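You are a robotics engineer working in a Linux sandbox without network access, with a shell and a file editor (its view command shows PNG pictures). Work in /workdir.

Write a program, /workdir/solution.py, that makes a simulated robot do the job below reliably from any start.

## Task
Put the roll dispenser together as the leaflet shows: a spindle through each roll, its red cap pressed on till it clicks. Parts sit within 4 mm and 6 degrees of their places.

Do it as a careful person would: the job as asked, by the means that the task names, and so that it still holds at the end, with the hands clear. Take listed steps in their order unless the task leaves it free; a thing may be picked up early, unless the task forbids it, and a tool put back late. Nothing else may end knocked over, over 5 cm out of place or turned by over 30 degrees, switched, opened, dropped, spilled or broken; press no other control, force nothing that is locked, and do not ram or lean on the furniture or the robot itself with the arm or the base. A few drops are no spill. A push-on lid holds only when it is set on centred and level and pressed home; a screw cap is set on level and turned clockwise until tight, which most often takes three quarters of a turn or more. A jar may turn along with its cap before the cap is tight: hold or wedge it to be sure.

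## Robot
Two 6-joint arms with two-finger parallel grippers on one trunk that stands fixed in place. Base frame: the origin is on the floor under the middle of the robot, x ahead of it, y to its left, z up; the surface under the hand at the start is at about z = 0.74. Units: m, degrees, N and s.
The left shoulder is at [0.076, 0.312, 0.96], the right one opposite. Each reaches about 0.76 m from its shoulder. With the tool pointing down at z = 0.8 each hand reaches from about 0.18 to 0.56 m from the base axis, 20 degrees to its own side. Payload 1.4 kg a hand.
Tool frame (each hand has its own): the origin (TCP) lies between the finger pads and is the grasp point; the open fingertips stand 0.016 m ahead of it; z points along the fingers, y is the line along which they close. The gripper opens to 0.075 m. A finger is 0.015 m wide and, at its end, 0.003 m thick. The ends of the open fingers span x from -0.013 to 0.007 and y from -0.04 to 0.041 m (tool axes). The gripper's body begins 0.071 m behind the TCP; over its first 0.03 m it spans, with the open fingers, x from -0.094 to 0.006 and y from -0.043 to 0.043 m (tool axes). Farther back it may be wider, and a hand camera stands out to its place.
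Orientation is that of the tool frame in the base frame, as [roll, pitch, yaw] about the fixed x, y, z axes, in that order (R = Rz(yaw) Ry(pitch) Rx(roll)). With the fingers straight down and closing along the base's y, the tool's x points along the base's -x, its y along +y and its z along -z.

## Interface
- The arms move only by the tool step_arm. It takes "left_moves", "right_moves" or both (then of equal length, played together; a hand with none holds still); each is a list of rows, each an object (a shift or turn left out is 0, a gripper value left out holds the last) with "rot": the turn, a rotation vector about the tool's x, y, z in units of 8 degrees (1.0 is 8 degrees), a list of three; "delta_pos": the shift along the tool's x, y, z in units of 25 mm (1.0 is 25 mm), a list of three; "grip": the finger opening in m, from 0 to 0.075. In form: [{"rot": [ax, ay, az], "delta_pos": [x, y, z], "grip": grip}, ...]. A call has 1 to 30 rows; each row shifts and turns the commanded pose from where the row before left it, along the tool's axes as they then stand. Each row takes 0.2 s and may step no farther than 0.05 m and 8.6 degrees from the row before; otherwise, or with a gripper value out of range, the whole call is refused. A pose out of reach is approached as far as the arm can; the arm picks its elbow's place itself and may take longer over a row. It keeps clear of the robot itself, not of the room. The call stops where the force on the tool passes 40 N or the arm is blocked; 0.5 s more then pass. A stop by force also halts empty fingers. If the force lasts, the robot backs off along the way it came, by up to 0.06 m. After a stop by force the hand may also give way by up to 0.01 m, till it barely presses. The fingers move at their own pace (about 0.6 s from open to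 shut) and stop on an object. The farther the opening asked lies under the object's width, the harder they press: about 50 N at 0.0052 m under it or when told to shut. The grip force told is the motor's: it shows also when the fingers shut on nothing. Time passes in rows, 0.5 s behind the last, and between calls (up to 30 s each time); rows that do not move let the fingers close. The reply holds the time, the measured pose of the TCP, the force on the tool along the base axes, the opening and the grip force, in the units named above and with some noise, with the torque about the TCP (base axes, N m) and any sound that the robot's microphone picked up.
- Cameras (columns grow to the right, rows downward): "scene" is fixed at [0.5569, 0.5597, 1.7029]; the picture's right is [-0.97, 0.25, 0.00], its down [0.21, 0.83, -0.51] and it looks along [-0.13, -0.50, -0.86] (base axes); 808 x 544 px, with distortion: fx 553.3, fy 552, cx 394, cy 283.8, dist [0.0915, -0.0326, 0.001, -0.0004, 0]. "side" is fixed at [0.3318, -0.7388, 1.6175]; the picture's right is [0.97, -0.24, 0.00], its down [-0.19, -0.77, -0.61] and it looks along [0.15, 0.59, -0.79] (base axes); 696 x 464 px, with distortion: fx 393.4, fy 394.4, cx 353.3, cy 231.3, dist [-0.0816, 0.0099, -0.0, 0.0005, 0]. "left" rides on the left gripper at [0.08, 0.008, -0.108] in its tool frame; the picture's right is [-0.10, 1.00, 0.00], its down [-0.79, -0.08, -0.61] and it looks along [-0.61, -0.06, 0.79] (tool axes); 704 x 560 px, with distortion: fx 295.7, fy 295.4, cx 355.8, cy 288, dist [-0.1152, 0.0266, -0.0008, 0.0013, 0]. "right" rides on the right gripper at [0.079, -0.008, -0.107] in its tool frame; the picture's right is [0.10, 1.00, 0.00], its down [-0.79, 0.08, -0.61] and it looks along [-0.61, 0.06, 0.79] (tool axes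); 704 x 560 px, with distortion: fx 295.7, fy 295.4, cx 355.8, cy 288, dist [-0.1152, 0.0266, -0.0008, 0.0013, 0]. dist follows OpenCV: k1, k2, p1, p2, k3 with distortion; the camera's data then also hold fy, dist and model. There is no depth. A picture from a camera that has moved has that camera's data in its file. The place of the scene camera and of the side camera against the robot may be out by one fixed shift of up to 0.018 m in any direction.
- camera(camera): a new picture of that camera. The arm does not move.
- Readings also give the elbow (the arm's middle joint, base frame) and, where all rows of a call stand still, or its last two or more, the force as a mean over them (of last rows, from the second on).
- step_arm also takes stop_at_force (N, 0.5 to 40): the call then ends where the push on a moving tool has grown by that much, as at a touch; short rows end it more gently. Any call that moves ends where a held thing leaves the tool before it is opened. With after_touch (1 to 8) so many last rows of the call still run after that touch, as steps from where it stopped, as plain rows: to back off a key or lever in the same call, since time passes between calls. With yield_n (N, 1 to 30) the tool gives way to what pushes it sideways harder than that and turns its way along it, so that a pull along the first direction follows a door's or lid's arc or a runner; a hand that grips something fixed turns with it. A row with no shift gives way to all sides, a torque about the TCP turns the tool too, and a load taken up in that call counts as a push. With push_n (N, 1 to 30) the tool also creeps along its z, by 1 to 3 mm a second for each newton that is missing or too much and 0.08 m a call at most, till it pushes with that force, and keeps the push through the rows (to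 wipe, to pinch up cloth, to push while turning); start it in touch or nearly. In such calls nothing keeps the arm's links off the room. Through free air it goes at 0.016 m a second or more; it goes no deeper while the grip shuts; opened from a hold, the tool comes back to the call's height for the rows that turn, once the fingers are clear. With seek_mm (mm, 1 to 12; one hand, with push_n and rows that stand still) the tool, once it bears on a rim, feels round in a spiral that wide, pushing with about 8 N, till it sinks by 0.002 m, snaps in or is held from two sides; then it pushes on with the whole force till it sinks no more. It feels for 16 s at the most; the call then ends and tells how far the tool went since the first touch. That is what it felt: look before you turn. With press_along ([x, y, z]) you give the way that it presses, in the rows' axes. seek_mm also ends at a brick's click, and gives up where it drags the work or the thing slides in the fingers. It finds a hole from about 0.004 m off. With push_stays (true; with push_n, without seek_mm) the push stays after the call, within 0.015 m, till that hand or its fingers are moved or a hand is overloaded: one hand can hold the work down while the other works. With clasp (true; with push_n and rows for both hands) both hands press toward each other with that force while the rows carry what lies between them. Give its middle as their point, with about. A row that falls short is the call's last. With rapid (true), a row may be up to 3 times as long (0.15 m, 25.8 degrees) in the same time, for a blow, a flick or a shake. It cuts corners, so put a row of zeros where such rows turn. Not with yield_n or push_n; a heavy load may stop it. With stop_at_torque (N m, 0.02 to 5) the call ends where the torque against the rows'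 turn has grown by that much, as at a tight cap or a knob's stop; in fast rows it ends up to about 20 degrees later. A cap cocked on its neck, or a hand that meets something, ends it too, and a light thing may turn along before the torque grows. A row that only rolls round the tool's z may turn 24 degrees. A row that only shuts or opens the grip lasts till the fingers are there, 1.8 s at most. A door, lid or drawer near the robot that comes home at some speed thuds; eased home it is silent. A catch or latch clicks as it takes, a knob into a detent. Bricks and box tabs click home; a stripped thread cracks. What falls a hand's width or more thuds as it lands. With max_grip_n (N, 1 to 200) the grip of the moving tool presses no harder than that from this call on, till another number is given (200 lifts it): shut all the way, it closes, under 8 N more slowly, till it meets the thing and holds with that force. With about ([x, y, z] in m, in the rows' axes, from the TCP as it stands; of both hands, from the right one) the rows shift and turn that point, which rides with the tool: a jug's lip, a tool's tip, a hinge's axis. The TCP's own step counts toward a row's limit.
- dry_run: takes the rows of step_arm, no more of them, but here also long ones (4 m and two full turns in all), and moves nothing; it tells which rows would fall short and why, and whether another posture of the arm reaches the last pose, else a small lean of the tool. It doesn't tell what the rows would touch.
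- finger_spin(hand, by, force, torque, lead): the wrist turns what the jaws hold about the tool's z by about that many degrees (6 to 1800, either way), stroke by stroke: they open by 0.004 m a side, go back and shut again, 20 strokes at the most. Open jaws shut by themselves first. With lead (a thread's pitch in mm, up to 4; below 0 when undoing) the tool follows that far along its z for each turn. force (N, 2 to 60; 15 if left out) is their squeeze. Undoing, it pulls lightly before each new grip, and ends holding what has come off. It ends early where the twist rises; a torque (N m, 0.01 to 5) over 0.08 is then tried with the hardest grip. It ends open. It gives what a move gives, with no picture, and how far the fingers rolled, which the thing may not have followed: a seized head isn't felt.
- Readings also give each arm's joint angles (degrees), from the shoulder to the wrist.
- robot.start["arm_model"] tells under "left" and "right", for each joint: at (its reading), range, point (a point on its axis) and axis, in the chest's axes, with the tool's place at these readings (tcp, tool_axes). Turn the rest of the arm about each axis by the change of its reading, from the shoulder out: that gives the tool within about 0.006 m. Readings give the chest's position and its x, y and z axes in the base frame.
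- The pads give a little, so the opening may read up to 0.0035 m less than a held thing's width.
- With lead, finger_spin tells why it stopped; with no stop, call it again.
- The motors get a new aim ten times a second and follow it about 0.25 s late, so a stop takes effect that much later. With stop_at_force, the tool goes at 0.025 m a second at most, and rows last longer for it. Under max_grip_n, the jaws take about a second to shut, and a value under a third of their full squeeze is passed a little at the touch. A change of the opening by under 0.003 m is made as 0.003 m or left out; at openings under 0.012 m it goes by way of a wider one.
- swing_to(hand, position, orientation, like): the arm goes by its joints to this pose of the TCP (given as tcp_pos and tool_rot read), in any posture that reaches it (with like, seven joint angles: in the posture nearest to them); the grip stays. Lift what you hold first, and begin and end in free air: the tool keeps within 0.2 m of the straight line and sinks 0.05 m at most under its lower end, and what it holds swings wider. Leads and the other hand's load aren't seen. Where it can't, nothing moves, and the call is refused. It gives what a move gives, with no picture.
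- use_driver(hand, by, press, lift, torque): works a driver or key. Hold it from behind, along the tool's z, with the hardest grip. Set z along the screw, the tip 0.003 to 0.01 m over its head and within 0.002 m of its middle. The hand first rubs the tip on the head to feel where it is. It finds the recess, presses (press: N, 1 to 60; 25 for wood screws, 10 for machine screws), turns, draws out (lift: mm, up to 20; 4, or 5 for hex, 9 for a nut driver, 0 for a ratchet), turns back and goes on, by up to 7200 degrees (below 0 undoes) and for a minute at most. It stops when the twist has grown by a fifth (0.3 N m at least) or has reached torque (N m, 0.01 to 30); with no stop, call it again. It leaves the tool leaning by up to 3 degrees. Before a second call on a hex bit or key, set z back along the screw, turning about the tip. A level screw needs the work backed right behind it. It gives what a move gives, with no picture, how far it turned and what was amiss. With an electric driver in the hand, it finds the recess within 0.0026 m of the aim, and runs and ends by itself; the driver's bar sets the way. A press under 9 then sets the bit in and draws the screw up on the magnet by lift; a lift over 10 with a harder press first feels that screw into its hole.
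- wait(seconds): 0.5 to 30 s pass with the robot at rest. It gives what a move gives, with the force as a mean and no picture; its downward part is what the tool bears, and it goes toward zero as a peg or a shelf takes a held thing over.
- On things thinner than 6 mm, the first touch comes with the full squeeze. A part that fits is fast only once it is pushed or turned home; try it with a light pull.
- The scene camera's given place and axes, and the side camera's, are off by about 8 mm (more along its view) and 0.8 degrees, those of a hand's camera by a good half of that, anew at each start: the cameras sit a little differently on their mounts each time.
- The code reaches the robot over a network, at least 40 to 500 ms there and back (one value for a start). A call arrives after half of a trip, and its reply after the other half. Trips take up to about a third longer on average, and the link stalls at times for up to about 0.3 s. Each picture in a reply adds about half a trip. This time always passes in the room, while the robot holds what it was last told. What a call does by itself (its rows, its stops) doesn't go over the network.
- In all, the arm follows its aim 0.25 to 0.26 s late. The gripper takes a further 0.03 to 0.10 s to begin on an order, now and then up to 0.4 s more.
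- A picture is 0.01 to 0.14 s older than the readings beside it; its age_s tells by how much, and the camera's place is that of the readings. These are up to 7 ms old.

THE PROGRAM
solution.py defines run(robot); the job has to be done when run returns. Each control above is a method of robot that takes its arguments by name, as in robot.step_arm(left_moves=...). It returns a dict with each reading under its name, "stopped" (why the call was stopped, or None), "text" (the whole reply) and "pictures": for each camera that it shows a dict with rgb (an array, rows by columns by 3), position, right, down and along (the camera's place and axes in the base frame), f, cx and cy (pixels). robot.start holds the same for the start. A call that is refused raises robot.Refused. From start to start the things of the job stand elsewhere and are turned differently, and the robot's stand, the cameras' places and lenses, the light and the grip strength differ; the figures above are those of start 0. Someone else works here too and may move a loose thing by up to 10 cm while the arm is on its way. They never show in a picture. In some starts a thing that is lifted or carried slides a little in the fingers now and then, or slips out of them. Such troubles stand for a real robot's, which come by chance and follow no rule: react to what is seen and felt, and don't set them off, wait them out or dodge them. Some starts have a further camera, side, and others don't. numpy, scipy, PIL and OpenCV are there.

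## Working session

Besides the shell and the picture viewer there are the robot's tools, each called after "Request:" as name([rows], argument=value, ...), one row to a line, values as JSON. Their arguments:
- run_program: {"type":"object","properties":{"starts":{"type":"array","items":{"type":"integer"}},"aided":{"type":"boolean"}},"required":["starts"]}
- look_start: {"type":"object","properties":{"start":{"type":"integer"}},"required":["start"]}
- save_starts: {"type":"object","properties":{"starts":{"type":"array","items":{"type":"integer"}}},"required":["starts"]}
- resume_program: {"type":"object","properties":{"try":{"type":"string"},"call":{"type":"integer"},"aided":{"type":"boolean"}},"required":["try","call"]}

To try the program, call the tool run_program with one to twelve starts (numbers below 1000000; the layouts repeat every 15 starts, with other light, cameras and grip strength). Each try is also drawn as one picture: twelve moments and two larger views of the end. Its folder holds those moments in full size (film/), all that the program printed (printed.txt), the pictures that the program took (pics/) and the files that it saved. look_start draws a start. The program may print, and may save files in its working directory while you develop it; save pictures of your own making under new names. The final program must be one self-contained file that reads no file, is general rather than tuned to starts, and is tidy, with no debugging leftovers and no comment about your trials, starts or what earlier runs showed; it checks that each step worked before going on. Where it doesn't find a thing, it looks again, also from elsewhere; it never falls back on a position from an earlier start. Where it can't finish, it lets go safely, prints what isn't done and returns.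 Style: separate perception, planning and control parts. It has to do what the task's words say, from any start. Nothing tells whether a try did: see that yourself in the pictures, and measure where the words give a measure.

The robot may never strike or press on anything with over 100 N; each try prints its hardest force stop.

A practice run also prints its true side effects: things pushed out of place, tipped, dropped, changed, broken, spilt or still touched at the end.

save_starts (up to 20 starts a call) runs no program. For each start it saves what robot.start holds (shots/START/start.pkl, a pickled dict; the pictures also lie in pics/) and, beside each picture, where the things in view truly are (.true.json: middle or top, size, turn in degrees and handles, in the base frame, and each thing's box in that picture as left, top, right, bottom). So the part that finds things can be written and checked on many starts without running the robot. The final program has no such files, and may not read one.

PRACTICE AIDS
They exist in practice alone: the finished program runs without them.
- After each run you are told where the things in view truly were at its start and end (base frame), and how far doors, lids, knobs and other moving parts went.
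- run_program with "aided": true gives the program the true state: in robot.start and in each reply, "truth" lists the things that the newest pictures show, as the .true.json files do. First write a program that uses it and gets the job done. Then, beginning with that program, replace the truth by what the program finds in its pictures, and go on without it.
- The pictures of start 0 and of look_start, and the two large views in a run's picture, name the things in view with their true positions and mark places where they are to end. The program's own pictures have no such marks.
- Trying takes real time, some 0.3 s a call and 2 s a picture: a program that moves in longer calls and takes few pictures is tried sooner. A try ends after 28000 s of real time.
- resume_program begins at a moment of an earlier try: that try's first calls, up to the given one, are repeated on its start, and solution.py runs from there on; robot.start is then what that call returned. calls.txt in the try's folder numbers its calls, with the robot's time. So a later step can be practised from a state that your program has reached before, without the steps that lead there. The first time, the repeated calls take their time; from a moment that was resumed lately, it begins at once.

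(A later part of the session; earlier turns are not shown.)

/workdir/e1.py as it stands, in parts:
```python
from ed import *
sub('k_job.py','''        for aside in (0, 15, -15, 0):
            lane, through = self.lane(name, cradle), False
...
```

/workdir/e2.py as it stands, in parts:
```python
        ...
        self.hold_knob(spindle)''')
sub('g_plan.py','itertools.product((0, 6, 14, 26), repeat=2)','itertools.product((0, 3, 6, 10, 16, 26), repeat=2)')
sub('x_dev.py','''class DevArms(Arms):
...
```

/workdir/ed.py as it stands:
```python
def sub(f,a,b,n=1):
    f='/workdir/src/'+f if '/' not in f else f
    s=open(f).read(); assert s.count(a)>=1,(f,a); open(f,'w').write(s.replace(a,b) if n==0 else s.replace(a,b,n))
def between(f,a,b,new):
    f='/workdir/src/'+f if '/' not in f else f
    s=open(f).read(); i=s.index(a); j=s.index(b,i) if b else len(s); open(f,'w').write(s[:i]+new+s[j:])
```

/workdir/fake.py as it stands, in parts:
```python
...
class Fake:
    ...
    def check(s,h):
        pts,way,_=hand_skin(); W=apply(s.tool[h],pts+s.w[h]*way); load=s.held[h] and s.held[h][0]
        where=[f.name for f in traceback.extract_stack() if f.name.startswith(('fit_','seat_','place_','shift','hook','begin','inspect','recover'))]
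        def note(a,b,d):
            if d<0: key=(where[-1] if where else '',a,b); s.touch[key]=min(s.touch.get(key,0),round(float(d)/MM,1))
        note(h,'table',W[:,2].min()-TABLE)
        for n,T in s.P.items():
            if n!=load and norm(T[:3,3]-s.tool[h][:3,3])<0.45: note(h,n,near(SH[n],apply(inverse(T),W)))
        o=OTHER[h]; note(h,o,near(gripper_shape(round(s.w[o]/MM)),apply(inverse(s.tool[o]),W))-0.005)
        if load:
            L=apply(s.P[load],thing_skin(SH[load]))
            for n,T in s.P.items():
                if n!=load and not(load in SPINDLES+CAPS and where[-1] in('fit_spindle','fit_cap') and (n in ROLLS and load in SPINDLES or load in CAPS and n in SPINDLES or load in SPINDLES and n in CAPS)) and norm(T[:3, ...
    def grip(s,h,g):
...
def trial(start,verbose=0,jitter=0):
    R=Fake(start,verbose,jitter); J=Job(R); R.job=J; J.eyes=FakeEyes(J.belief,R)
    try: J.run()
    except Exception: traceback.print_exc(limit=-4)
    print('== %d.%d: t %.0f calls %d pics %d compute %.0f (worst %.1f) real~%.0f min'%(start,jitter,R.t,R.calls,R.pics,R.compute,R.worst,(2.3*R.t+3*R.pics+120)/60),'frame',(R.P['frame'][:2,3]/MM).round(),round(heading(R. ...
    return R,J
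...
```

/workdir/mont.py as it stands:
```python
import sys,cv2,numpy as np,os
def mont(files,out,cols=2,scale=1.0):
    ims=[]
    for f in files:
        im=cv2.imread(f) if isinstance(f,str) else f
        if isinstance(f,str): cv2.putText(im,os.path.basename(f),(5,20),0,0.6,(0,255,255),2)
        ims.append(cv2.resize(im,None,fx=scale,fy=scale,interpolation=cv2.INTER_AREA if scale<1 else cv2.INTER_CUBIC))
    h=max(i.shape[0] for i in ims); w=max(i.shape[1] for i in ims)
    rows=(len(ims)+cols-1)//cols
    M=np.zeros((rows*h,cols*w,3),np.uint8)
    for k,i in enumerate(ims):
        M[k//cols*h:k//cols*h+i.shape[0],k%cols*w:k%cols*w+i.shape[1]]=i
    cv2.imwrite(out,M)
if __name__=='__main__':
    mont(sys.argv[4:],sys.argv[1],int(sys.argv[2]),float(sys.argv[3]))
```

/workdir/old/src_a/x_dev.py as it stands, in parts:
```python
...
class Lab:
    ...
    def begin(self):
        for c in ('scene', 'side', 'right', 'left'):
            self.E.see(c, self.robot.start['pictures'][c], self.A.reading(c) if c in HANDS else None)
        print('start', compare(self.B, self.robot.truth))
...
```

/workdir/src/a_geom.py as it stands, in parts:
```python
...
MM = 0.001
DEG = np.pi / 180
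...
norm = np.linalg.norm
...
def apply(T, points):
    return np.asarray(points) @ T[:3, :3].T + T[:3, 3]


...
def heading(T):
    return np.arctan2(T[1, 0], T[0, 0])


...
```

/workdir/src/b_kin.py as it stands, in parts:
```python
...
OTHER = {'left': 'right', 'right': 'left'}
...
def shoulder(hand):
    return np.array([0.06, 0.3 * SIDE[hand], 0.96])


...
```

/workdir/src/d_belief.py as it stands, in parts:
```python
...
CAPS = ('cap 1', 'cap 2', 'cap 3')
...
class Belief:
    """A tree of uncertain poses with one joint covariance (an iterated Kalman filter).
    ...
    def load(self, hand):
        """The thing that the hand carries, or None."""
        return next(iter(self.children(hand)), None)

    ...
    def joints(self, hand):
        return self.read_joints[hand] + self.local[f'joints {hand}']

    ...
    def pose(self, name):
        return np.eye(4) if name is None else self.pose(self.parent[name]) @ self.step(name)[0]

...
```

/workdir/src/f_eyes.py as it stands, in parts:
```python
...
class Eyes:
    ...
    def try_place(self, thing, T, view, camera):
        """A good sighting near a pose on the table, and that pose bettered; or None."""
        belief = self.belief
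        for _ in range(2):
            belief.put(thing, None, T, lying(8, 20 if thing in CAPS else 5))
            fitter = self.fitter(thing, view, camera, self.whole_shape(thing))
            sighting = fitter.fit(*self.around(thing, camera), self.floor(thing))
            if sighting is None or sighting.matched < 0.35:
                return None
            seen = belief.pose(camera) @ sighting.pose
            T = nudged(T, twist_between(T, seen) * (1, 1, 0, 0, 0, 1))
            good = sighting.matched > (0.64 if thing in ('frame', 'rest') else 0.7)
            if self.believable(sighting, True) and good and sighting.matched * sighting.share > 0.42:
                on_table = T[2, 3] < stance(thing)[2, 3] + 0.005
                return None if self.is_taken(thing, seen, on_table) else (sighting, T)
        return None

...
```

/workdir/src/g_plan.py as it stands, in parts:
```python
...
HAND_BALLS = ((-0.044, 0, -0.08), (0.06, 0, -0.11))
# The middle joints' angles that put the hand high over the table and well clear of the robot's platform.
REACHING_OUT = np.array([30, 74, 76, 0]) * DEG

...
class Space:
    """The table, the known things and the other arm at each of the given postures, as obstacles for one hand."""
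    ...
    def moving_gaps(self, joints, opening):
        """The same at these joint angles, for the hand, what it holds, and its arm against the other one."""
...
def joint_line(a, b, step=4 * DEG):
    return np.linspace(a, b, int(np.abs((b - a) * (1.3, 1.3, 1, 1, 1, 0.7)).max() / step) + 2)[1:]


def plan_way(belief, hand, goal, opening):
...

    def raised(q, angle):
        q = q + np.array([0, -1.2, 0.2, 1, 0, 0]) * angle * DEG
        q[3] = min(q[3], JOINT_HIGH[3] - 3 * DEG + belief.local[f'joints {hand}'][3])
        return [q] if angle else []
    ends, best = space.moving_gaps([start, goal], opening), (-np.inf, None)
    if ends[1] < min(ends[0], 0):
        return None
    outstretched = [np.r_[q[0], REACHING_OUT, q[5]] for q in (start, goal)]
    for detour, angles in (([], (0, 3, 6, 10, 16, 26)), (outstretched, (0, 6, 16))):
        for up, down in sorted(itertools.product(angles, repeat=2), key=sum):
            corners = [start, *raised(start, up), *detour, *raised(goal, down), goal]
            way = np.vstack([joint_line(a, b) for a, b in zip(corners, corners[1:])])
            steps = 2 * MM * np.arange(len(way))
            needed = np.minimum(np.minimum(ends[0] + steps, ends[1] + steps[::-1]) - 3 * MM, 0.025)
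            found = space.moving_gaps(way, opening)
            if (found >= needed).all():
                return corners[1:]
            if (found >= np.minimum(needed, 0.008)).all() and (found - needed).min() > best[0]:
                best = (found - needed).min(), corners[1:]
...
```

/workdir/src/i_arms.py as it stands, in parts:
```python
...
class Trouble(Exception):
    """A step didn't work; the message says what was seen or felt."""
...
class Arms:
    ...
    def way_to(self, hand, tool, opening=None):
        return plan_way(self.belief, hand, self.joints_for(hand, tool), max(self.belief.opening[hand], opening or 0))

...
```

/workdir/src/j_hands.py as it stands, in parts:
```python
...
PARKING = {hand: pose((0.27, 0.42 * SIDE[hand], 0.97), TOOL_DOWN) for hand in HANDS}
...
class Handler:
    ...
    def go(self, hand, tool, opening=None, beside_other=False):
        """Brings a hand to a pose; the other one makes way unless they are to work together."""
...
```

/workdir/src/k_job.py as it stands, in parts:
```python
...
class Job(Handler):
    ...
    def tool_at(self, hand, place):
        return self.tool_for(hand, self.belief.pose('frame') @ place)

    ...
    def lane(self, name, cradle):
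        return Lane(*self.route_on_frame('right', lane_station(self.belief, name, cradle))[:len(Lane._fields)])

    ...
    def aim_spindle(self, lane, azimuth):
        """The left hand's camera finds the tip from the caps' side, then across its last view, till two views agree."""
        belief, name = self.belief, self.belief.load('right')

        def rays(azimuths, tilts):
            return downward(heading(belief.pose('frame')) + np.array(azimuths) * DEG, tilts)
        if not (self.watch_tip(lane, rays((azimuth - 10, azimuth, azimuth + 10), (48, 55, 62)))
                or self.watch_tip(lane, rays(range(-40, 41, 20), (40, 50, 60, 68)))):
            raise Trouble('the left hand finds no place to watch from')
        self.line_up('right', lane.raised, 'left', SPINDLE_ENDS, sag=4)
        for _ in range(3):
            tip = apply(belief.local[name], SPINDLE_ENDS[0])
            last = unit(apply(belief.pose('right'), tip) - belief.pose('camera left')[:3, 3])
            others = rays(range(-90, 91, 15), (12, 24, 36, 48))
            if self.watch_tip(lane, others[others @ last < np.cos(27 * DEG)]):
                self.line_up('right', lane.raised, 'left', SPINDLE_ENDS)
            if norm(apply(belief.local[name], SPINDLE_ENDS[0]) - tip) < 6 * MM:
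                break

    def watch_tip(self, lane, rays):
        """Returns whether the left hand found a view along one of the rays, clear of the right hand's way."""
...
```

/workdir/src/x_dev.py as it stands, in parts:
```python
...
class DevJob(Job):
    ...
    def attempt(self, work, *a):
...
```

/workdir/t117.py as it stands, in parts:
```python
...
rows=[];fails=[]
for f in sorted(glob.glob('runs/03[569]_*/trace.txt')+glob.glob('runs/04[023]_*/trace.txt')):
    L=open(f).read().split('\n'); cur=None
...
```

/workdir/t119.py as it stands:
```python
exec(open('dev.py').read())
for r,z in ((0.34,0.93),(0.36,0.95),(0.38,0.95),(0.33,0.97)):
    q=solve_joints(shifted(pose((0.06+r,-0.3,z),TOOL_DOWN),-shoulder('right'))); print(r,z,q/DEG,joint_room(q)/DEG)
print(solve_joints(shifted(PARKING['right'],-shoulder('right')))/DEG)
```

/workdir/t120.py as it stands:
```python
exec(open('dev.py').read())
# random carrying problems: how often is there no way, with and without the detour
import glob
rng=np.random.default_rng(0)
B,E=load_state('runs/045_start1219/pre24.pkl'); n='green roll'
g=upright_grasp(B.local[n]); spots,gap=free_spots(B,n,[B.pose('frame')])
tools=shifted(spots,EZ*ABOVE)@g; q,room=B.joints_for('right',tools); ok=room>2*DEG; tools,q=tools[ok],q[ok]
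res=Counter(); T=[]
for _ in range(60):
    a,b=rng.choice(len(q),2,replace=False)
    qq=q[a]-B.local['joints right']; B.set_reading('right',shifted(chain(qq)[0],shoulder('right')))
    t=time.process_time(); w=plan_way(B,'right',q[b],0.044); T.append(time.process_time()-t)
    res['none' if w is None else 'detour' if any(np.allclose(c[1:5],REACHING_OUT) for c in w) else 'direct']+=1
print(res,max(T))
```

```bash
cat /tmp/bash_jobs.1000/86a4c7e56664/stdout; cd /workdir; grep -h -A2 "Setback\|Not done" s0.txt s1.txt | cut -c1-250 | head -40
```

```text
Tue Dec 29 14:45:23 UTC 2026
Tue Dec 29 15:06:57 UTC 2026
s0.txt:55
s1.txt:55
     48 Setback: Trouble('the caps cannot be brought to the frame') ['fit_cap', 'choose_part']
      8 Not done: fitting cap 3, fitting the guide bar
      6 Setback: Trouble('the right hand has no clear way') ['fit_spindle', 'thread', 'aim_spindle', 'line_up', 'go']
      6 Setback: Trouble('the right hand has no clear way') ['fit_spindle', 'fetch', 'take', 'approach', 'go']
      6 Setback: IndexError('list index out of range') ['empty_hand', 'exert', 'play', 'step_arm', 'check']
      2 Not done: fitting spindle 3, fitting cap 1, fitting cap 2, fitting cap 3, fitting the guide bar
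== 6.106: 15 {('fit_cap', 'left', 'spindle 3'): -0.5}
== 12.106: 12 {('hook', 'left', 'cap 3'): -10.2}
== 6.107: 16 {('hook', 'right', 'bar'): -0.2}
== 8.107: 17 {('fit_cap', 'left', 'spindle 3'): -0.6}
== 4.109: 16 {('seat_roll', 'left', 'frame'): -1.2}
== 6.109: 15 {('hook', 'right', 'bar'): -1.0}
== 7.103: 12 {('hook', 'left', 'cap 3'): -10.4}
== 11.103: 17 {('shift', 'right', 'table'): -0.2}
== 3.104: 15 {('hook', 'right', 'bar'): -1.3, ('fit_bar', 'bar', 'frame'): -0.9}
== 13.104: 15 {('shift', 'right', 'table'): -0.2}
== 1.105: 12 {('hook', 'left', 'cap 3'): -10.2}
== 3.105: 11 {('hook', 'left', 'cap 3'): -10.8}
== 7.105: 16 {('fit_cap', 'left', 'spindle 1'): -0.1}
== 11.105: 16 {('shift', 'right', 'table'): -0.2}
== 3.106: 11 {('hook', 'left', 'cap 3'): -10.2}
== 14.106: 17 {('shift', 'right', 'table'): -0.2}
== 3.107: 11 {('hook', 'left', 'cap 3'): -11.0}
== 5.107: 15 {('hook', 'right', 'bar'): -2.7, ('fit_bar', 'bar', 'frame'): -0.2}
== 11.107: 16 {('seat_roll', 'right', 'white roll'): -1.1, ('shift', 'right', 'table'): -0.2}
== 3.108: 17 {('hook', 'right', 'bar'): -1.0, ('fit_bar', 'bar', 'frame'): -0.2}
== 5.108: 12 {('hook', 'left', 'cap 3'): -11.0}
== 7.108: 13 {('hook', 'left', 'cap 3'): -10.2}
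== 11.108: 17 {('shift', 'right', 'table'): -0.2}
== 7.110: 16 {('fit_cap', 'left', 'spindle 3'): -0.4}
== 11.110: 16 {('shift', 'right', 'table'): -0.2}
Setback: Trouble('the caps cannot be brought to the frame') ['fit_cap', 'choose_part']
Setback: Trouble('the caps cannot be brought to the frame') ['fit_cap', 'choose_part']
Setback: Trouble('the caps cannot be brought to the frame') ['fit_cap', 'choose_part']
Setback: Trouble('the caps cannot be brought to the frame') ['fit_cap', 'choose_part']
Setback: Trouble('the caps cannot be brought to the frame') ['fit_cap', 'choose_part']
Setback: Trouble('the caps cannot be brought to the frame') ['fit_cap', 'choose_part']
Not done: fitting cap 3, fitting the guide bar
== 12.106: t 1030 calls 471 pics 112 compute 48 (worst 7.0) real~47 min frame [395. 120.] -66 takes 12 {('hook', 'left', 'cap 3'): -10.2}
The dispenser is put together.
--
Setback: Trouble('the caps cannot be brought to the frame') ['fit_cap', 'choose_part']
Setback: Trouble('the caps cannot be brought to the frame') ['fit_cap', 'choose_part']
Setback: Trouble('the caps cannot be brought to the frame') ['fit_cap', 'choose_part']
Setback: Trouble('the caps cannot be brought to the frame') ['fit_cap', 'choose_part']
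Setback: Trouble('the caps cannot be brought to the frame') ['fit_cap', 'choose_part']
Setback: Trouble('the caps cannot be brought to the frame') ['fit_cap', 'choose_part']
Not done: fitting cap 3, fitting the guide bar
== 7.103: t 1000 calls 471 pics 112 compute 37 (worst 5.9) real~46 min frame [425. 100.] -78 takes 12 {('hook', 'left', 'cap 3'): -10.4}
The dispenser is put together.
--
Setback: Trouble('the caps cannot be brought to the frame') ['fit_cap', 'choose_part']
Setback: Trouble('the caps cannot be brought to the frame') ['fit_cap', 'choose_part']
Setback: Trouble('the caps cannot be brought to the frame') ['fit_cap', 'choose_part']
Setback: Trouble('the caps cannot be brought to the frame') ['fit_cap', 'choose_part']
Setback: Trouble('the caps cannot be brought to the frame') ['fit_cap', 'choose_part']
Setback: Trouble('the caps cannot be brought to the frame') ['fit_cap', 'choose_part']
Not done: fitting cap 3, fitting the guide bar
== 1.105: t 1098 calls 481 pics 112 compute 32 (worst 4.1) real~50 min frame [485. 280.] -108 takes 12 {('hook', 'left', 'cap 3'): -10.2}
Setback: Trouble('the caps cannot be brought to the frame') ['fit_cap', 'choose_part']
Setback: Trouble('the caps cannot be brought to the frame') ['fit_cap', 'choose_part']
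Setback: Trouble('the caps cannot be brought to the frame') ['fit_cap', 'choose_part']
Setback: Trouble('the caps cannot be brought to the frame') ['fit_cap', 'choose_part']
Setback: Trouble('the caps cannot be brought to the frame') ['fit_cap', 'choose_part']
Setback: Trouble('the caps cannot be brought to the frame') ['fit_cap', 'choose_part']
Not done: fitting cap 3, fitting the guide bar
== 3.105: t 982 calls 456 pics 109 compute 37 (worst 4.6) real~45 min frame [395. 140.] -84 takes 11 {('hook', 'left', 'cap 3'): -10.8}
The dispenser is put together.
--
Setback: Trouble('the right hand has no clear way') ['fit_spindle', 'thread', 'aim_spindle', 'line_up', 'go']
Setback: IndexError('list index out of range') ['empty_hand', 'exert', 'play', 'step_arm', 'check']
```

```bash
cd /workdir; grep -h -A1 "Not done: fitting spindle" s0.txt s1.txt | grep "^==" | cut -c1-200; cat > t121.py <<'E'
import sys
args=sys.argv[1:]; sys.argv=['x']
exec(open('fake.py').read())
for a in args:
    s,j=map(int,a.split('.')); R=Fake(s,0,j)
    for n in CAPS:
        T=R.P[n]; print(a,n,(T[:2,3]/MM).round(),round(heading(T)/DEG),'dist L %.3f'%norm(T[:2,3]-shoulder('left')[:2]),'R %.3f'%norm(T[:2,3]-shoulder('right')[:2]),end=' | ')
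    print()
E
python3 t121.py 12.106 7.103 1.105 3.105 3.106 3.107 5.108 7.108 | sed 's/[0-9]*\.1[0-9][0-9] cap/cap/2g'; python3 t121.py 0.0 1.0 2.0 3.0 4.0 5.0 6.0 7.0 8.0 9.0 10.0 11.0 12.0 13.0 14.0 | sed 's/[0-9]*\.0 cap/cap/2g'
```

```text
== 14.105: t 491 calls 228 pics 52 compute 26 (worst 9.8) real~23 min frame [ 470. -100.] -90 takes 11 
== 14.108: t 531 calls 248 pics 55 compute 36 (worst 7.4) real~25 min frame [ 485. -140.] -96 takes 13 
12.106 cap 1 [369. 508.] -115 dist L 0.372 R 0.865 | cap 2 [588. 439.] -78 dist L 0.546 R 0.908 | cap 3 [655. 479.] -94 dist L 0.622 R 0.980 | 
7.103 cap 1 [331. 459.] -78 dist L 0.315 R 0.806 | cap 2 [499. 474.] -65 dist L 0.472 R 0.889 | cap 3 [664. 516.] -67 dist L 0.641 R 1.015 | 
1.105 cap 1 [393. 635.] -81 dist L 0.473 R 0.993 | cap 2 [460. 665.] -111 dist L 0.542 R 1.045 | cap 3 [568. 705.] -72 dist L 0.650 R 1.126 | 
3.105 cap 1 [436. 494.] -119 dist L 0.423 R 0.879 | cap 2 [528. 554.] -88 dist L 0.532 R 0.973 | cap 3 [649. 570.] -97 dist L 0.648 R 1.051 | 
3.106 cap 1 [397. 491.] -97 dist L 0.388 R 0.860 | cap 2 [519. 605.] -30 dist L 0.551 R 1.015 | cap 3 [642. 566.] -73 dist L 0.640 R 1.043 | 
3.107 cap 1 [356. 583.] -149 dist L 0.409 R 0.931 | cap 2 [512. 508.] -73 dist L 0.497 R 0.926 | cap 3 [621. 560.] -63 dist L 0.618 R 1.027 | 
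5.108 cap 1 [260.  47.] -131 dist L 0.322 R 0.400 | cap 2 [441.  64.] -81 dist L 0.448 R 0.527 | cap 3 [637.  99.] -104 dist L 0.611 R 0.702 | 
7.108 cap 1 [408. 416.] -98 dist L 0.367 R 0.796 | cap 2 [461. 424.] -81 dist L 0.420 R 0.828 | cap 3 [706. 425.] -94 dist L 0.658 R 0.971 | 
0.0 cap 1 [437. 347.] -112 dist L 0.380 R 0.749 | cap 2 [521. 275.] -71 dist L 0.462 R 0.737 | cap 3 [567. 385.] -106 dist L 0.514 R 0.852 | 
1.0 cap 1 [378. 642.] -79 dist L 0.467 R 0.994 | cap 2 [444. 674.] -109 dist L 0.536 R 1.047 | cap 3 [500. 701.] -94 dist L 0.595 R 1.093 | 
2.0 cap 1 [352. 467.] -77 dist L 0.336 R 0.821 | cap 2 [426. 340.] -94 dist L 0.368 R 0.737 | cap 3 [479. 381.] -127 dist L 0.427 R 0.800 | 
3.0 cap 1 [440. 494.] -120 dist L 0.427 R 0.880 | cap 2 [472. 552.] -55 dist L 0.483 R 0.946 | cap 3 [603. 529.] -97 dist L 0.589 R 0.991 | 
4.0 cap 1 [324. 133.] -64 dist L 0.312 R 0.507 | cap 2 [359. 228.] -65 dist L 0.308 R 0.607 | cap 3 [458. 160.] -88 dist L 0.422 R 0.608 | 
5.0 cap 1 [345.  57.] -113 dist L 0.375 R 0.457 | cap 2 [445. 137.] -73 dist L 0.418 R 0.582 | cap 3 [571.  88.] -96 dist L 0.553 R 0.642 | 
6.0 cap 1 [321. 555.] -112 dist L 0.365 R 0.894 | cap 2 [321. 619.] -75 dist L 0.412 R 0.955 | cap 3 [500. 619.] -60 dist L 0.543 R 1.019 | 
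7.0 cap 1 [390. 435.] -97 dist L 0.357 R 0.806 | cap 2 [443. 444.] -80 dist L 0.409 R 0.837 | cap 3 [611. 448.] -74 dist L 0.571 R 0.929 | 
8.0 cap 1 [398. 606.] -67 dist L 0.456 R 0.967 | cap 2 [452. 619.] -71 dist L 0.505 R 0.999 | cap 3 [514. 628.] -105 dist L 0.560 R 1.033 | 
9.0 cap 1 [469. 365.] -90 dist L 0.414 R 0.781 | cap 2 [508. 444.] -58 dist L 0.471 R 0.868 | cap 3 [510. 578.] -109 dist L 0.529 R 0.987 | 
10.0 cap 1 [331. 690.] -60 dist L 0.475 R 1.026 | cap 2 [521. 765.] -108 dist L 0.655 R 1.160 | cap 3 [597. 634.] -109 dist L 0.632 R 1.077 | 
11.0 cap 1 [375. 197.] -119 dist L 0.331 R 0.588 | cap 2 [384. 100.] -89 dist L 0.381 R 0.515 | cap 3 [390. 294.] -53 dist L 0.330 R 0.680 | 
12.0 cap 1 [404. 445.] -104 dist L 0.373 R 0.821 | cap 2 [528. 459.] -58 dist L 0.494 R 0.892 | cap 3 [564. 512.] -75 dist L 0.547 R 0.956 | 
13.0 cap 1 [440. 347.] -109 dist L 0.383 R 0.750 | cap 2 [478. 421.] -81 dist L 0.435 R 0.833 | cap 3 [514. 507.] -92 dist L 0.499 R 0.926 | 
14.0 cap 1 [397.  96.] -105 dist L 0.394 R 0.520 | cap 2 [427. 182.] -63 dist L 0.386 R 0.606 | cap 3 [484. 297.] -61 dist L 0.424 R 0.732 | 
```

```bash
cd /workdir; grep -H "MISSED" runs/04[0-5]*/trace.txt runs/03*/trace.txt 2>/dev/null | sed 's/runs\///; s/\/trace.txt//' | awk '{print $1, $3, $5, $(NF-2), $(NF-1), $NF}' | grep "confirm" | head -60; du -sh runs/043*/log.pkl | head -3; grep -l "hook" runs/*/trace.txt | wc -l; grep -h "hook>line" runs/*/trace.txt | wc -l
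```

```text
040_start152:224 right confirm ['MISSED', 'spindle 3']
040_start165:151 right confirm ['LOST', 'spindle 3']
040_start165:237 right confirm ['MISSED', 'spindle 3']
040_start165:500 right confirm brown:-6,0,1/0 ['MISSED', 'bar']
040_start171:378 right confirm ['MISSED', 'spindle 3']
040_start171:515 right confirm ['MISSED', 'spindle 3']
040_start175:143 right confirm ['MISSED', 'spindle 1']
040_start175:153 right confirm ['MISSED', 'spindle 1']
040_start175:200 right confirm ['MISSED', 'spindle 2']
040_start179:381 right confirm rest:12,4,0/1 ['MISSED', 'bar']
040_start184:437 right confirm brown:1,-2,1/0 ['MISSED', 'bar']
040_start185:390 right confirm brown:8,-3,2/-1 ['MISSED', 'bar']
040_start188:244 right confirm ['MISSED', 'spindle 2']
040_start188:312 right confirm ['MISSED', 'spindle 3']
043_start200:334 right confirm rest:1,-8,0/-1 ['MISSED', 'bar']
034_start111:210 right confirm ['MISSED', 'spindle 2']
034_start111:228 right confirm ['MISSED', 'spindle 1']
034_start111:246 right confirm ['MISSED', 'spindle 1']
034_start111:351 right confirm ['MISSED', 'spindle 2']
034_start111:541 right confirm ['MISSED', 'spindle 2']
034_start111:752 right confirm ['MISSED', 'spindle 2']
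034_start111:951 right confirm ['MISSED', 'spindle 1']
034_start111:965 right confirm ['MISSED', 'spindle 1']
034_start111:990 right confirm ['MISSED', 'spindle 2']
034_start111:1182 right confirm ['MISSED', 'spindle 1']
034_start111:1244 right confirm ['MISSED', 'spindle 2']
034_start111:1257 right confirm ['MISSED', 'spindle 2']
034_start111:1309 left confirm ['MISSED', 'cap 1']
034_start111:1369 right confirm ['MISSED', 'spindle 2']
034_start111:1418 right confirm s1:23,2,-4/0 ['MISSED', 'bar']
034_start113:197 right confirm ['MISSED', 'spindle 1']
034_start113:209 right confirm ['MISSED', 'spindle 1']
034_start117:175 right confirm ['MISSED', 'spindle 3']
034_start117:200 right confirm ['MISSED', 'spindle 2']
034_start117:221 right confirm ['MISSED', 'spindle 2']
034_start117:235 right confirm ['MISSED', 'spindle 2']
034_start117:256 right confirm ['MISSED', 'spindle 2']
034_start117:270 right confirm ['MISSED', 'spindle 2']
034_start117:289 right confirm ['MISSED', 'spindle 2']
034_start117:303 right confirm ['MISSED', 'spindle 1']
034_start117:651 right confirm ['MISSED', 'spindle 1']
034_start119:144 right confirm ['MISSED', 'spindle 1']
035_start149:190 right confirm ['MISSED', 'spindle 2']
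035_start149:350 right confirm ['MISSED', 'spindle 1']
036_start152:222 right confirm ['MISSED', 'spindle 3']
036_start152:335 right confirm ['MISSED', 'spindle 3']
036_start153:229 right confirm ['MISSED', 'spindle 1']
036_start155:422 right confirm white:3,-2,0/0 ['MISSED', 'bar']
036_start155:447 right confirm brown:2,-1,0/-1 ['MISSED', 'bar']
036_start155:477 right confirm s2:3,-1,1/-1 ['MISSED', 'bar']
036_start155:494 right confirm green:1,-1,1/0 ['MISSED', 'bar']
036_start155:506 right confirm white:0,-1,1/0 ['MISSED', 'bar']
036_start156:186 right confirm ['MISSED', 'spindle 2']
036_start156:236 right confirm ['MISSED', 'spindle 3']
037_start155:21 right confirm s3:3,-2,2/179 ['MISSED', 'bar']
037_start155:67 right confirm green:3,-2,0/0 ['MISSED', 'bar']
037_start155:88 right confirm c3:3,-2,0/-1 ['MISSED', 'bar']
037_start155:102 right confirm c3:3,-2,0/-1 ['MISSED', 'bar']
037_start155:138 left confirm c3:2,-3,0/-1 ['MISSED', 'bar']
037_start155:143 left confirm 1.9s ['MISSED', 'bar']
67M	runs/043_start197/log.pkl
89M	runs/043_start198/log.pkl
80M	runs/043_start199/log.pkl
13
57
```

```bash
cd /workdir; cat > t122.py <<'E'
import pickle,glob,re,sys,numpy as np
# things that moved between their start place and the first time the hand hovered over them
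for d in sorted(glob.glob('runs/04[0-35]*')+glob.glob('runs/03[4-9]*')):
    try: f=open(d+'/log.pkl','rb')
    except: continue
    last={}; k=0; out=[]; gripped=[]
    while 1:
        try: name,kw,r=pickle.load(f)
        except Exception: break
        if name=='step_arm':
            for h in ('left','right'):
                if r[h+'_tcp_pos'][2]<0.80: gripped.append(np.array(r[h+'_tcp_pos'][:2]))
        for t in (r.get('truth') or []) if name in('start','camera') else []:
            if 'centre' not in t: continue
            c=np.array(t['centre']); L=last.setdefault(t['name'],[])
            if L and min(np.linalg.norm(c-p) for p in L)>0.02 and (len(L)>=(3 if t['name'] in('spindle','end cap') else 1)) and c[2]<0.772:
                p=min(L,key=lambda p:np.linalg.norm(c-p))
                if not gripped or min(min(np.linalg.norm(g-p[:2]),np.linalg.norm(g-c[:2])) for g in gripped)>0.14: out.append((k,t['name'],p[:2].round(3).tolist(),c[:2].round(3).tolist()))
            if not L or min(np.linalg.norm(c-p) for p in L)>0.02: L.append(c)
        k+=1
    if out: print(d[5:],out)
E
timeout 560 python3 t122.py | cut -c1-250
```

```text
036_start153 [(22, 'dispenser frame', [0.506, 0.087], [0.57, 0.088])]
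036_start155 [(52, 'food bag refill', [0.466, 0.202], [0.43, 0.239])]
036_start164 [(87, 'baking paper refill', [0.493, 0.047], [0.524, 0.044])]
039_start171 [(46, 'food bag refill', [0.32, 0.315], [0.289, 0.383])]
040_start175 [(381, 'guide bar', [0.616, -0.249], [0.564, -0.256])]
040_start178 [(45, 'spindle', [0.446, -0.254], [0.466, -0.262]), (45, 'spindle', [0.501, -0.228], [0.53, -0.246]), (45, 'spindle rest', [0.441, -0.244], [0.464, -0.253])]
040_start179 [(44, 'baking paper refill', [0.493, 0.047], [0.419, 0.098]), (44, 'end cap', [0.427, 0.182], [0.398, 0.168]), (44, 'end cap', [0.397, 0.096], [0.359, 0.106])]
040_start184 [(18, 'food bag refill', [0.256, -0.202], [0.316, -0.223]), (20, 'food bag refill', [0.316, -0.223], [0.339, -0.238])]
040_start185 [(47, 'food bag refill', [0.466, 0.202], [0.552, 0.227])]
042_start191 [(17, 'food bag refill', [0.335, -0.189], [0.311, -0.239])]
042_start192 [(17, 'dispenser frame', [0.576, 0.028], [0.652, -0.006])]
042_start194 [(47, 'baking paper refill', [0.493, 0.047], [0.474, 0.067])]
042_start195 [(92, 'baking paper refill', [0.369, 0.314], [0.376, 0.353]), (94, 'baking paper refill', [0.376, 0.353], [0.382, 0.383])]
045_start1219 [(31, 'dispenser frame', [0.493, -0.258], [0.408, -0.255])]
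```

```bash
cd /workdir; sed -i "s/key=(where\[-1\] if where else '',a,b)/key=(where[-1] if where else '',a,b)/; s/and where\[-1\] in('fit_spindle','fit_cap')/and (where or [''])[-1] in('fit_spindle','fit_cap')/" fake.py; python3 fake.py 1 14.105 2>&1 | cut -c1-200 | head -50; cp v/a.png v/b.png; python3 fake.py 1 14.108 2>&1 | cut -c1-200 | head -40
```

```text
      51 left took brown roll lean 15
      62 left let go brown roll at [400. 150. 762.] -30 lean 9
      77 right took frame lean 10
      85 right let go frame at [ 470. -100.  740.] -90 lean 10
     100 right took green roll lean 9
     118 right let go green roll at [ 546. -100.  776.] 90 lean 9
     133 left took white roll lean 49
     150 left let go white roll at [ 486. -100.  776.] -90 lean 36
     169 right took brown roll lean 12
     181 right let go brown roll at [ 426. -100.  776.] -90 lean 0
     199 right took spindle 1 lean 30
     235 right let go spindle 1 at [ 546. -100.  776.] -90 lean 8
     250 right took spindle 2 lean 42
     281 right let go spindle 2 at [ 426. -100.  776.] -90 lean 5
     296 right took spindle 3 lean 28
     314 right let go spindle 3 at [ 280. -270.  750.] 90 lean 29
     327 right took spindle 3 lean 14
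Setback: Trouble('the right hand has no clear way') ['fit_spindle', 'thread', 'aim_spindle', 'line_up', 'go']
     351 right let go spindle 3 at [ 280. -270.  750.] 90 lean 14
     374 right took spindle 3 lean 14
Setback: Trouble('the right hand has no clear way') ['fit_spindle', 'thread', 'aim_spindle', 'line_up', 'go']
     398 right let go spindle 3 at [ 280. -270.  750.] 90 lean 14
     421 right took spindle 3 lean 14
Setback: Trouble('the right hand has no clear way') ['fit_spindle', 'thread', 'aim_spindle', 'line_up', 'go']
     445 right let go spindle 3 at [ 280. -270.  750.] 90 lean 14
     468 right took spindle 3 lean 14
Setback: Trouble('the right hand has no clear way') ['fit_spindle', 'thread', 'aim_spindle', 'line_up', 'go']
     493 right let go spindle 3 at [ 280. -270.  750.] 90 lean 14
     516 right took spindle 3 lean 14
Setback: Trouble('the right hand has no clear way') ['fit_spindle', 'thread', 'aim_spindle', 'line_up', 'go']
     540 right let go spindle 3 at [ 280. -270.  750.] 90 lean 14
     563 right took spindle 3 lean 14
Setback: Trouble('the right hand has no clear way') ['fit_spindle', 'thread', 'aim_spindle', 'line_up', 'go']
     587 right let go spindle 3 at [ 280. -270.  750.] 90 lean 14
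Not done: fitting spindle 3, fitting cap 1, fitting cap 2, fitting cap 3, fitting the guide bar
== 14.105: t 604 calls 285 pics 55 compute 38 (worst 7.9) real~28 min frame [ 470. -100.] -90 takes 14 
      49 right took green roll lean 0
      64 right let go green roll at [ 280. -120.  762.] 90 lean 0
      84 left took brown roll lean 0
      95 left let go brown roll at [280. 180. 762.] -90 lean 0
     109 right took frame lean 10
     117 right let go frame at [ 485. -140.  740.] -96 lean 10
     134 right took green roll lean 9
     149 right let go green roll at [ 561. -148.  776.] -96 lean 9
     171 left took white roll lean 30
     186 left let go white roll at [280. -90. 762.] -90 lean 0
     205 right took white roll lean 0
     216 right let go white roll at [ 501. -142.  776.] -96 lean 0
     230 right took brown roll lean 15
     242 right let go brown roll at [ 441. -135.  776.] -96 lean 9
     259 right took spindle 1 lean 30
     293 right let go spindle 1 at [ 441. -135.  776.] -96 lean 5
     307 right took spindle 2 lean 36
     339 right let go spindle 2 at [ 501. -142.  776.] -96 lean 5
     353 right took spindle 3 lean 28
     371 right let go spindle 3 at [ 280. -270.  750.] 90 lean 29
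     384 right took spindle 3 lean 4
Setback: Trouble('the right hand has no clear way') ['fit_spindle', 'thread', 'aim_spindle', 'line_up', 'go']
     416 right let go spindle 3 at [ 280. -270.  750.] -90 lean 4
     436 right took spindle 3 lean 4
     469 right let go spindle 3 at [ 561. -148.  776.] -96 lean 13
     489 left took cap 3 lean 33
     499 right took spindle 2 lean 6
     515 left let go cap 3 at [514. -15. 776.] -96 lean 33
     518 right let go spindle 2 at [ 501. -142.  776.] -96 lean 6
     535 left took cap 1 lean 40
     545 right took spindle 1 lean 6
     568 left let go cap 1 at [455.  -9. 776.] -96 lean 40
     571 right let go spindle 1 at [ 441. -135.  776.] -96 lean 6
     584 left took cap 2 lean 40
     595 right took spindle 3 lean 6
     611 left let go cap 2 at [574. -22. 776.] -96 lean 41
     614 right let go spindle 3 at [ 561. -148.  776.] -96 lean 6
     629 right took bar lean 20
     660 right let go bar at [ 396. -131.  764.] -96 lean 9
The dispenser is put together.
```

View /workdir/v/b.png

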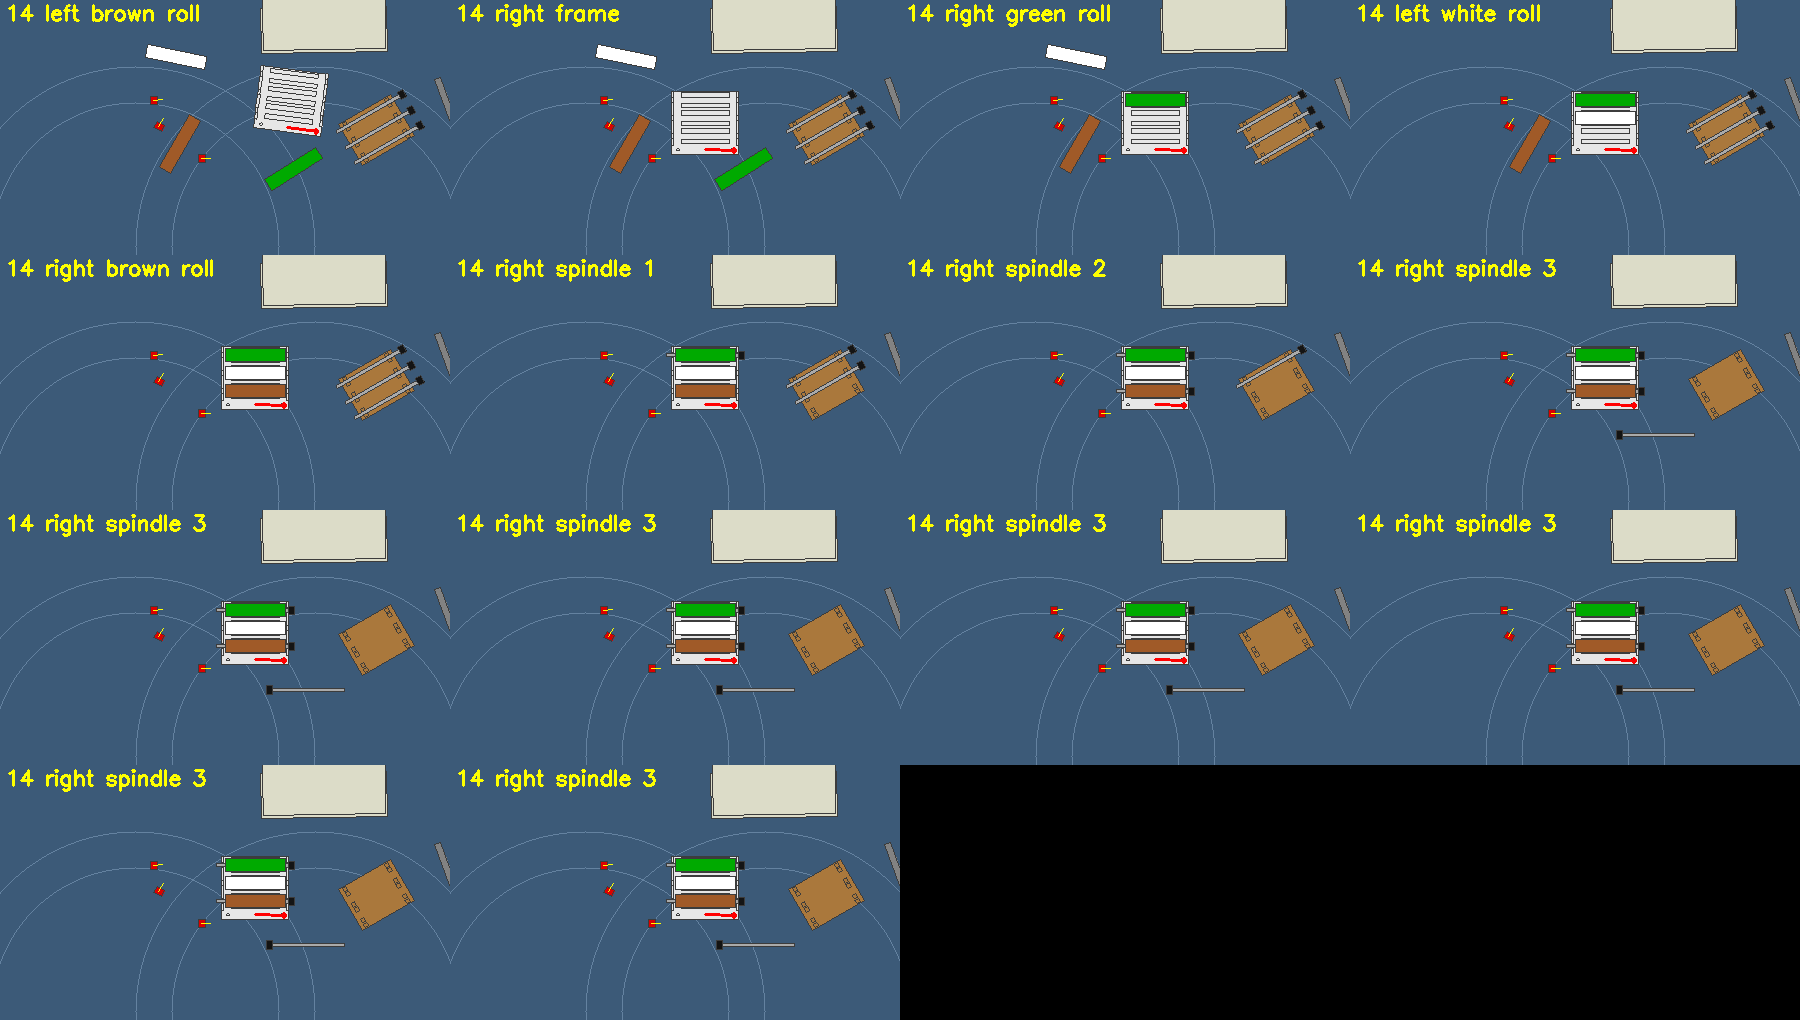

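```bash
cd /workdir; python3 - <<'E'
from ed import *
sub('k_job.py','''        if not (self.watch_tip(lane, rays((azimuth - 10, azimuth, azimuth + 10), (48, 55, 62)))
                or self.watch_tip(lane, rays(range(-40, 41, 20), (40, 50, 60, 68)))):
            raise Trouble('the left hand finds no place to watch from')
        self.line_up''','''        for _ in range(2):
            if not (self.watch_tip(lane, rays((azimuth - 10, azimuth, azimuth + 10), (48, 55, 62)))
                    or self.watch_tip(lane, rays(range(-40, 41, 20), (40, 50, 60, 68)))):
                raise Trouble('the left hand finds no place to watch from')
            if self.arms.way_to('right', self.tool_at('right', lane.raised)):
                break
            self.go('right', self.tool_at('right', lane.raised))
        self.line_up''')
E
python3 fake.py 0 14.105 14.108 | cut -c1-200; cat src/z_exp155.py; cat build.py; grep -n "CAP_HALF" src/c_shape.py | head -3
```

```text
Setback: Trouble('the right hand has no clear way') ['fit_spindle', 'thread', 'aim_spindle', 'go']
Setback: Trouble('the right hand has no clear way') ['fit_spindle', 'thread', 'aim_spindle', 'go']
Setback: Trouble('the right hand has no clear way') ['fit_spindle', 'thread', 'aim_spindle', 'go']
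Setback: Trouble('the right hand has no clear way') ['fit_spindle', 'thread', 'aim_spindle', 'go']
Setback: Trouble('the right hand has no clear way') ['fit_spindle', 'thread', 'aim_spindle', 'go']
Setback: Trouble('the right hand has no clear way') ['fit_spindle', 'thread', 'aim_spindle', 'go']
Not done: fitting spindle 3, fitting cap 1, fitting cap 2, fitting cap 3, fitting the guide bar
== 14.105: t 614 calls 285 pics 55 compute 49 (worst 8.7) real~28 min frame [ 470. -100.] -90 takes 14 
The dispenser is put together.
== 14.108: t 646 calls 314 pics 60 compute 27 (worst 7.0) real~30 min frame [ 485. -140.] -96 takes 18 {('fit_bar', 'bar', 'frame'): -0.7}
def run(robot):
    job = DevJob(robot); job.load('/workdir/runs/036_start155/step396.pkl')
    belief, arms = job.belief, job.arms
    lay_down = job.lay_down
    def counted(hand, spots, press=0.002):
        lay_down(hand, spots, press)
        print('   laid down press', press, 'upset now', is_upset(belief, 'bar'), 'call', job.robot.calls)
    job.lay_down = counted
    for k in range(9):
        try:
            job.need('bar')
            print('round', k, 'upset', is_upset(belief, 'bar'), 'call', job.robot.calls)
            hand = job.fetch('bar', lambda: [seat_station(belief, 'bar', BAR_SEAT)])
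            print('fetched with', hand, '%.1f' % (belief.opening[hand] / MM), 'call', job.robot.calls)
            job.lay_down(hand, spot_station(belief, 'bar', [belief.pose('frame')]))
            job.carry('bar', TIPPING['bar'].grasps, lambda: tipping_station(belief, 'bar'), 0.007)
        except Trouble as t:
            print('trouble', t, job.robot.calls); job.clear_hands(); job.take_stock()
import sys,glob
files=sorted(glob.glob('/workdir/src/[a-w]_*.py'))+['/workdir/src/'+a for a in sys.argv[1:]]
open('/workdir/solution.py','w').write('\n\n'.join(open(f).read().strip('\n')+'\n' for f in files))
compile(open('/workdir/solution.py').read(),'solution.py','exec')
165:SPINDLE_HALF, KNOB_FACE, CAP_HALF = 0.133, 0.111, 0.012
```

```bash
cd /workdir; cat > t123.py <<'E'
import sys
sys.argv=['x']
exec(open('fake.py').read())
orig=plan_way
def plan_way(belief,hand,goal,opening):
    w=orig(belief,hand,goal,opening)
    if w is None and belief.load(hand) and norm(belief.pose(OTHER[hand])[:3,3]-PARKING[OTHER[hand]][:3,3])<0.04:
        pickle.dump(({k:v for k,v in belief.__dict__.items() if k!='shapes'},hand,goal,opening),open('pw.pkl','wb')); os._exit(0)
    return w
trial(14,0,105)
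E
python3 t123.py; cat > t124.py <<'E'
exec(open('dev.py').read())
b,hand,goal,opening=pickle.load(open('pw.pkl','rb')); B=Belief(); B.__dict__.update(b)
sp=Space(B,hand,postures=[B.joints(OTHER[hand])]); start=B.joints(hand); n=B.load(hand)
print(start/DEG,goal/DEG,sp.moving_gaps([start,goal],opening)); print(B.local[n])
out=[np.r_[q[0],REACHING_OUT,q[5]] for q in (start,goal)]
for corners in ([start,goal],[start,*out,goal]):
  for a,b in zip(corners,corners[1:]):
    way=joint_line(a,b); tools=np.array([B.tool_at(hand,q) for q in way]); print((sp.moving_gaps(way,opening)/MM).round().astype(int)); print('  tip',apply(tools[len(way)//2]@B.local[n],(-.133,0,0)),tools[len(way)//2][:3,3])
E
python3 t124.py
```

```text
[ 47.41  26.61 114.54  49.41  -9.56  41.7 ] [-33.12  58.34  55.1   69.55  15.13 -55.54] [0.03 0.02]
[[-0.96  0.    0.28  0.12]
 [-0.    1.    0.   -0.  ]
 [-0.28  0.   -0.96  0.04]
 [ 0.    0.    0.    1.  ]]
[30 30 30 30 15  8 10 11 11 11  5  6  7 15 17 25 30 30 30 26 20 12  3  3  6 10 17]
  tip [ 0.16 -0.23  0.78] [ 0.42 -0.25  0.82]
[30 30 30 30 30 30 30 30 30 30 30]
  tip [ 0.31 -0.34  0.84] [ 0.32 -0.08  0.88]
[30 30 30 30 30 30 30 26 16 10  7  6  6  7 11 16 26 30 30 30 30 30 30 30 30 30 30]
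  tip [ 0.17 -0.24  0.87] [ 0.42 -0.26  0.95]
[30 30 30 30 30 30 30 28 22 17]
  tip [ 0.45 -0.23  0.84] [ 0.46 -0.48  0.88]
```

```bash
cd /workdir; sed -i 's/^for r,z in .*/for r,z in ((0.41,0.96),(0.42,0.95),(0.30,1.0),(0.32,0.99)):/' t119.py; python3 t119.py; python3 - <<'E'
from ed import *
sub('g_plan.py','''    outstretched = [np.r_[q[0], REACHING_OUT, q[5]] for q in (start, goal)]
    for detour, angles in (([], (0, 3, 6, 10, 16, 26)), (outstretched, (0, 6, 16))):
        for up, down in sorted(itertools.product(angles, repeat=2), key=sum):
''','''    for detour in ([], *([np.r_[q[0], posture, q[5]] for q in (start, goal)] for posture in REACHING_OUT)):
        for up, down in sorted(itertools.product((0, 10) if detour else (0, 3, 6, 10, 16, 26), repeat=2), key=sum):
''')
sub('g_plan.py','''# The middle joints' angles that put the hand high over the table and well clear of the robot's platform.
REACHING_OUT = np.array([30, 74, 76, 0]) * DEG''','''# Angles of the middle joints that put the hand high over the table and clear of the robot's platform.
REACHING_OUT = np.array([(30, 74, 76, 0), (44, 52, 84, 0), (17, 82, 81, 0)]) * DEG''')
E
python3 fake.py 0 14.105 | cut -c1-200; sed -i 's/np.allclose(c\[1:5\],REACHING_OUT) for c in w/np.allclose(c[1:5],p) for c in w for p in REACHING_OUT/' t120.py; python3 t120.py 2>&1 | tail -1
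cat > src/z_hook.py <<'E'
def run(robot):
    job = DevJob(robot); belief = job.belief
    job.begin()
    name = max(CAPS, key=lambda n: norm(belief.pose(n)[:2, 3] - shoulder('left')[:2]))
    for k in range(2):
        print(name, belief.pose(name)[:3, 3] / MM, heading(belief.pose(name)) / DEG, 'call', job.robot.calls)
        if not job.attempt(job.hook, name): break
        print('  now', belief.pose(name)[:3, 3] / MM, heading(belief.pose(name)) / DEG, 'call', job.robot.calls)
E
python3 build.py x_dev.py z_hook.py
```

```text
0.41 0.96 [ 0.   45.34 45.9  88.77 -0.    0.  ] -0.7686545927116049
0.42 0.95 [ 0.   48.58 42.43 88.99 -0.    0.  ] -0.9856661542582146
0.3 1.0 [ 0.   16.09 81.61 82.3  -0.    0.  ] 5.697629266089762
0.32 0.99 [ 0.   20.59 77.91 81.51 -0.    0.  ] 6.493213194042344
[-25.29   1.96 104.88  73.16  -0.    25.29]
The dispenser is put together.
== 14.105: t 585 calls 289 pics 54 compute 18 (worst 7.8) real~27 min frame [ 470. -100.] -90 takes 16 {('fit_bar', 'bar', 'frame'): -0.7}
Counter({'direct': 53, 'detour': 7}) 0.774485189
```

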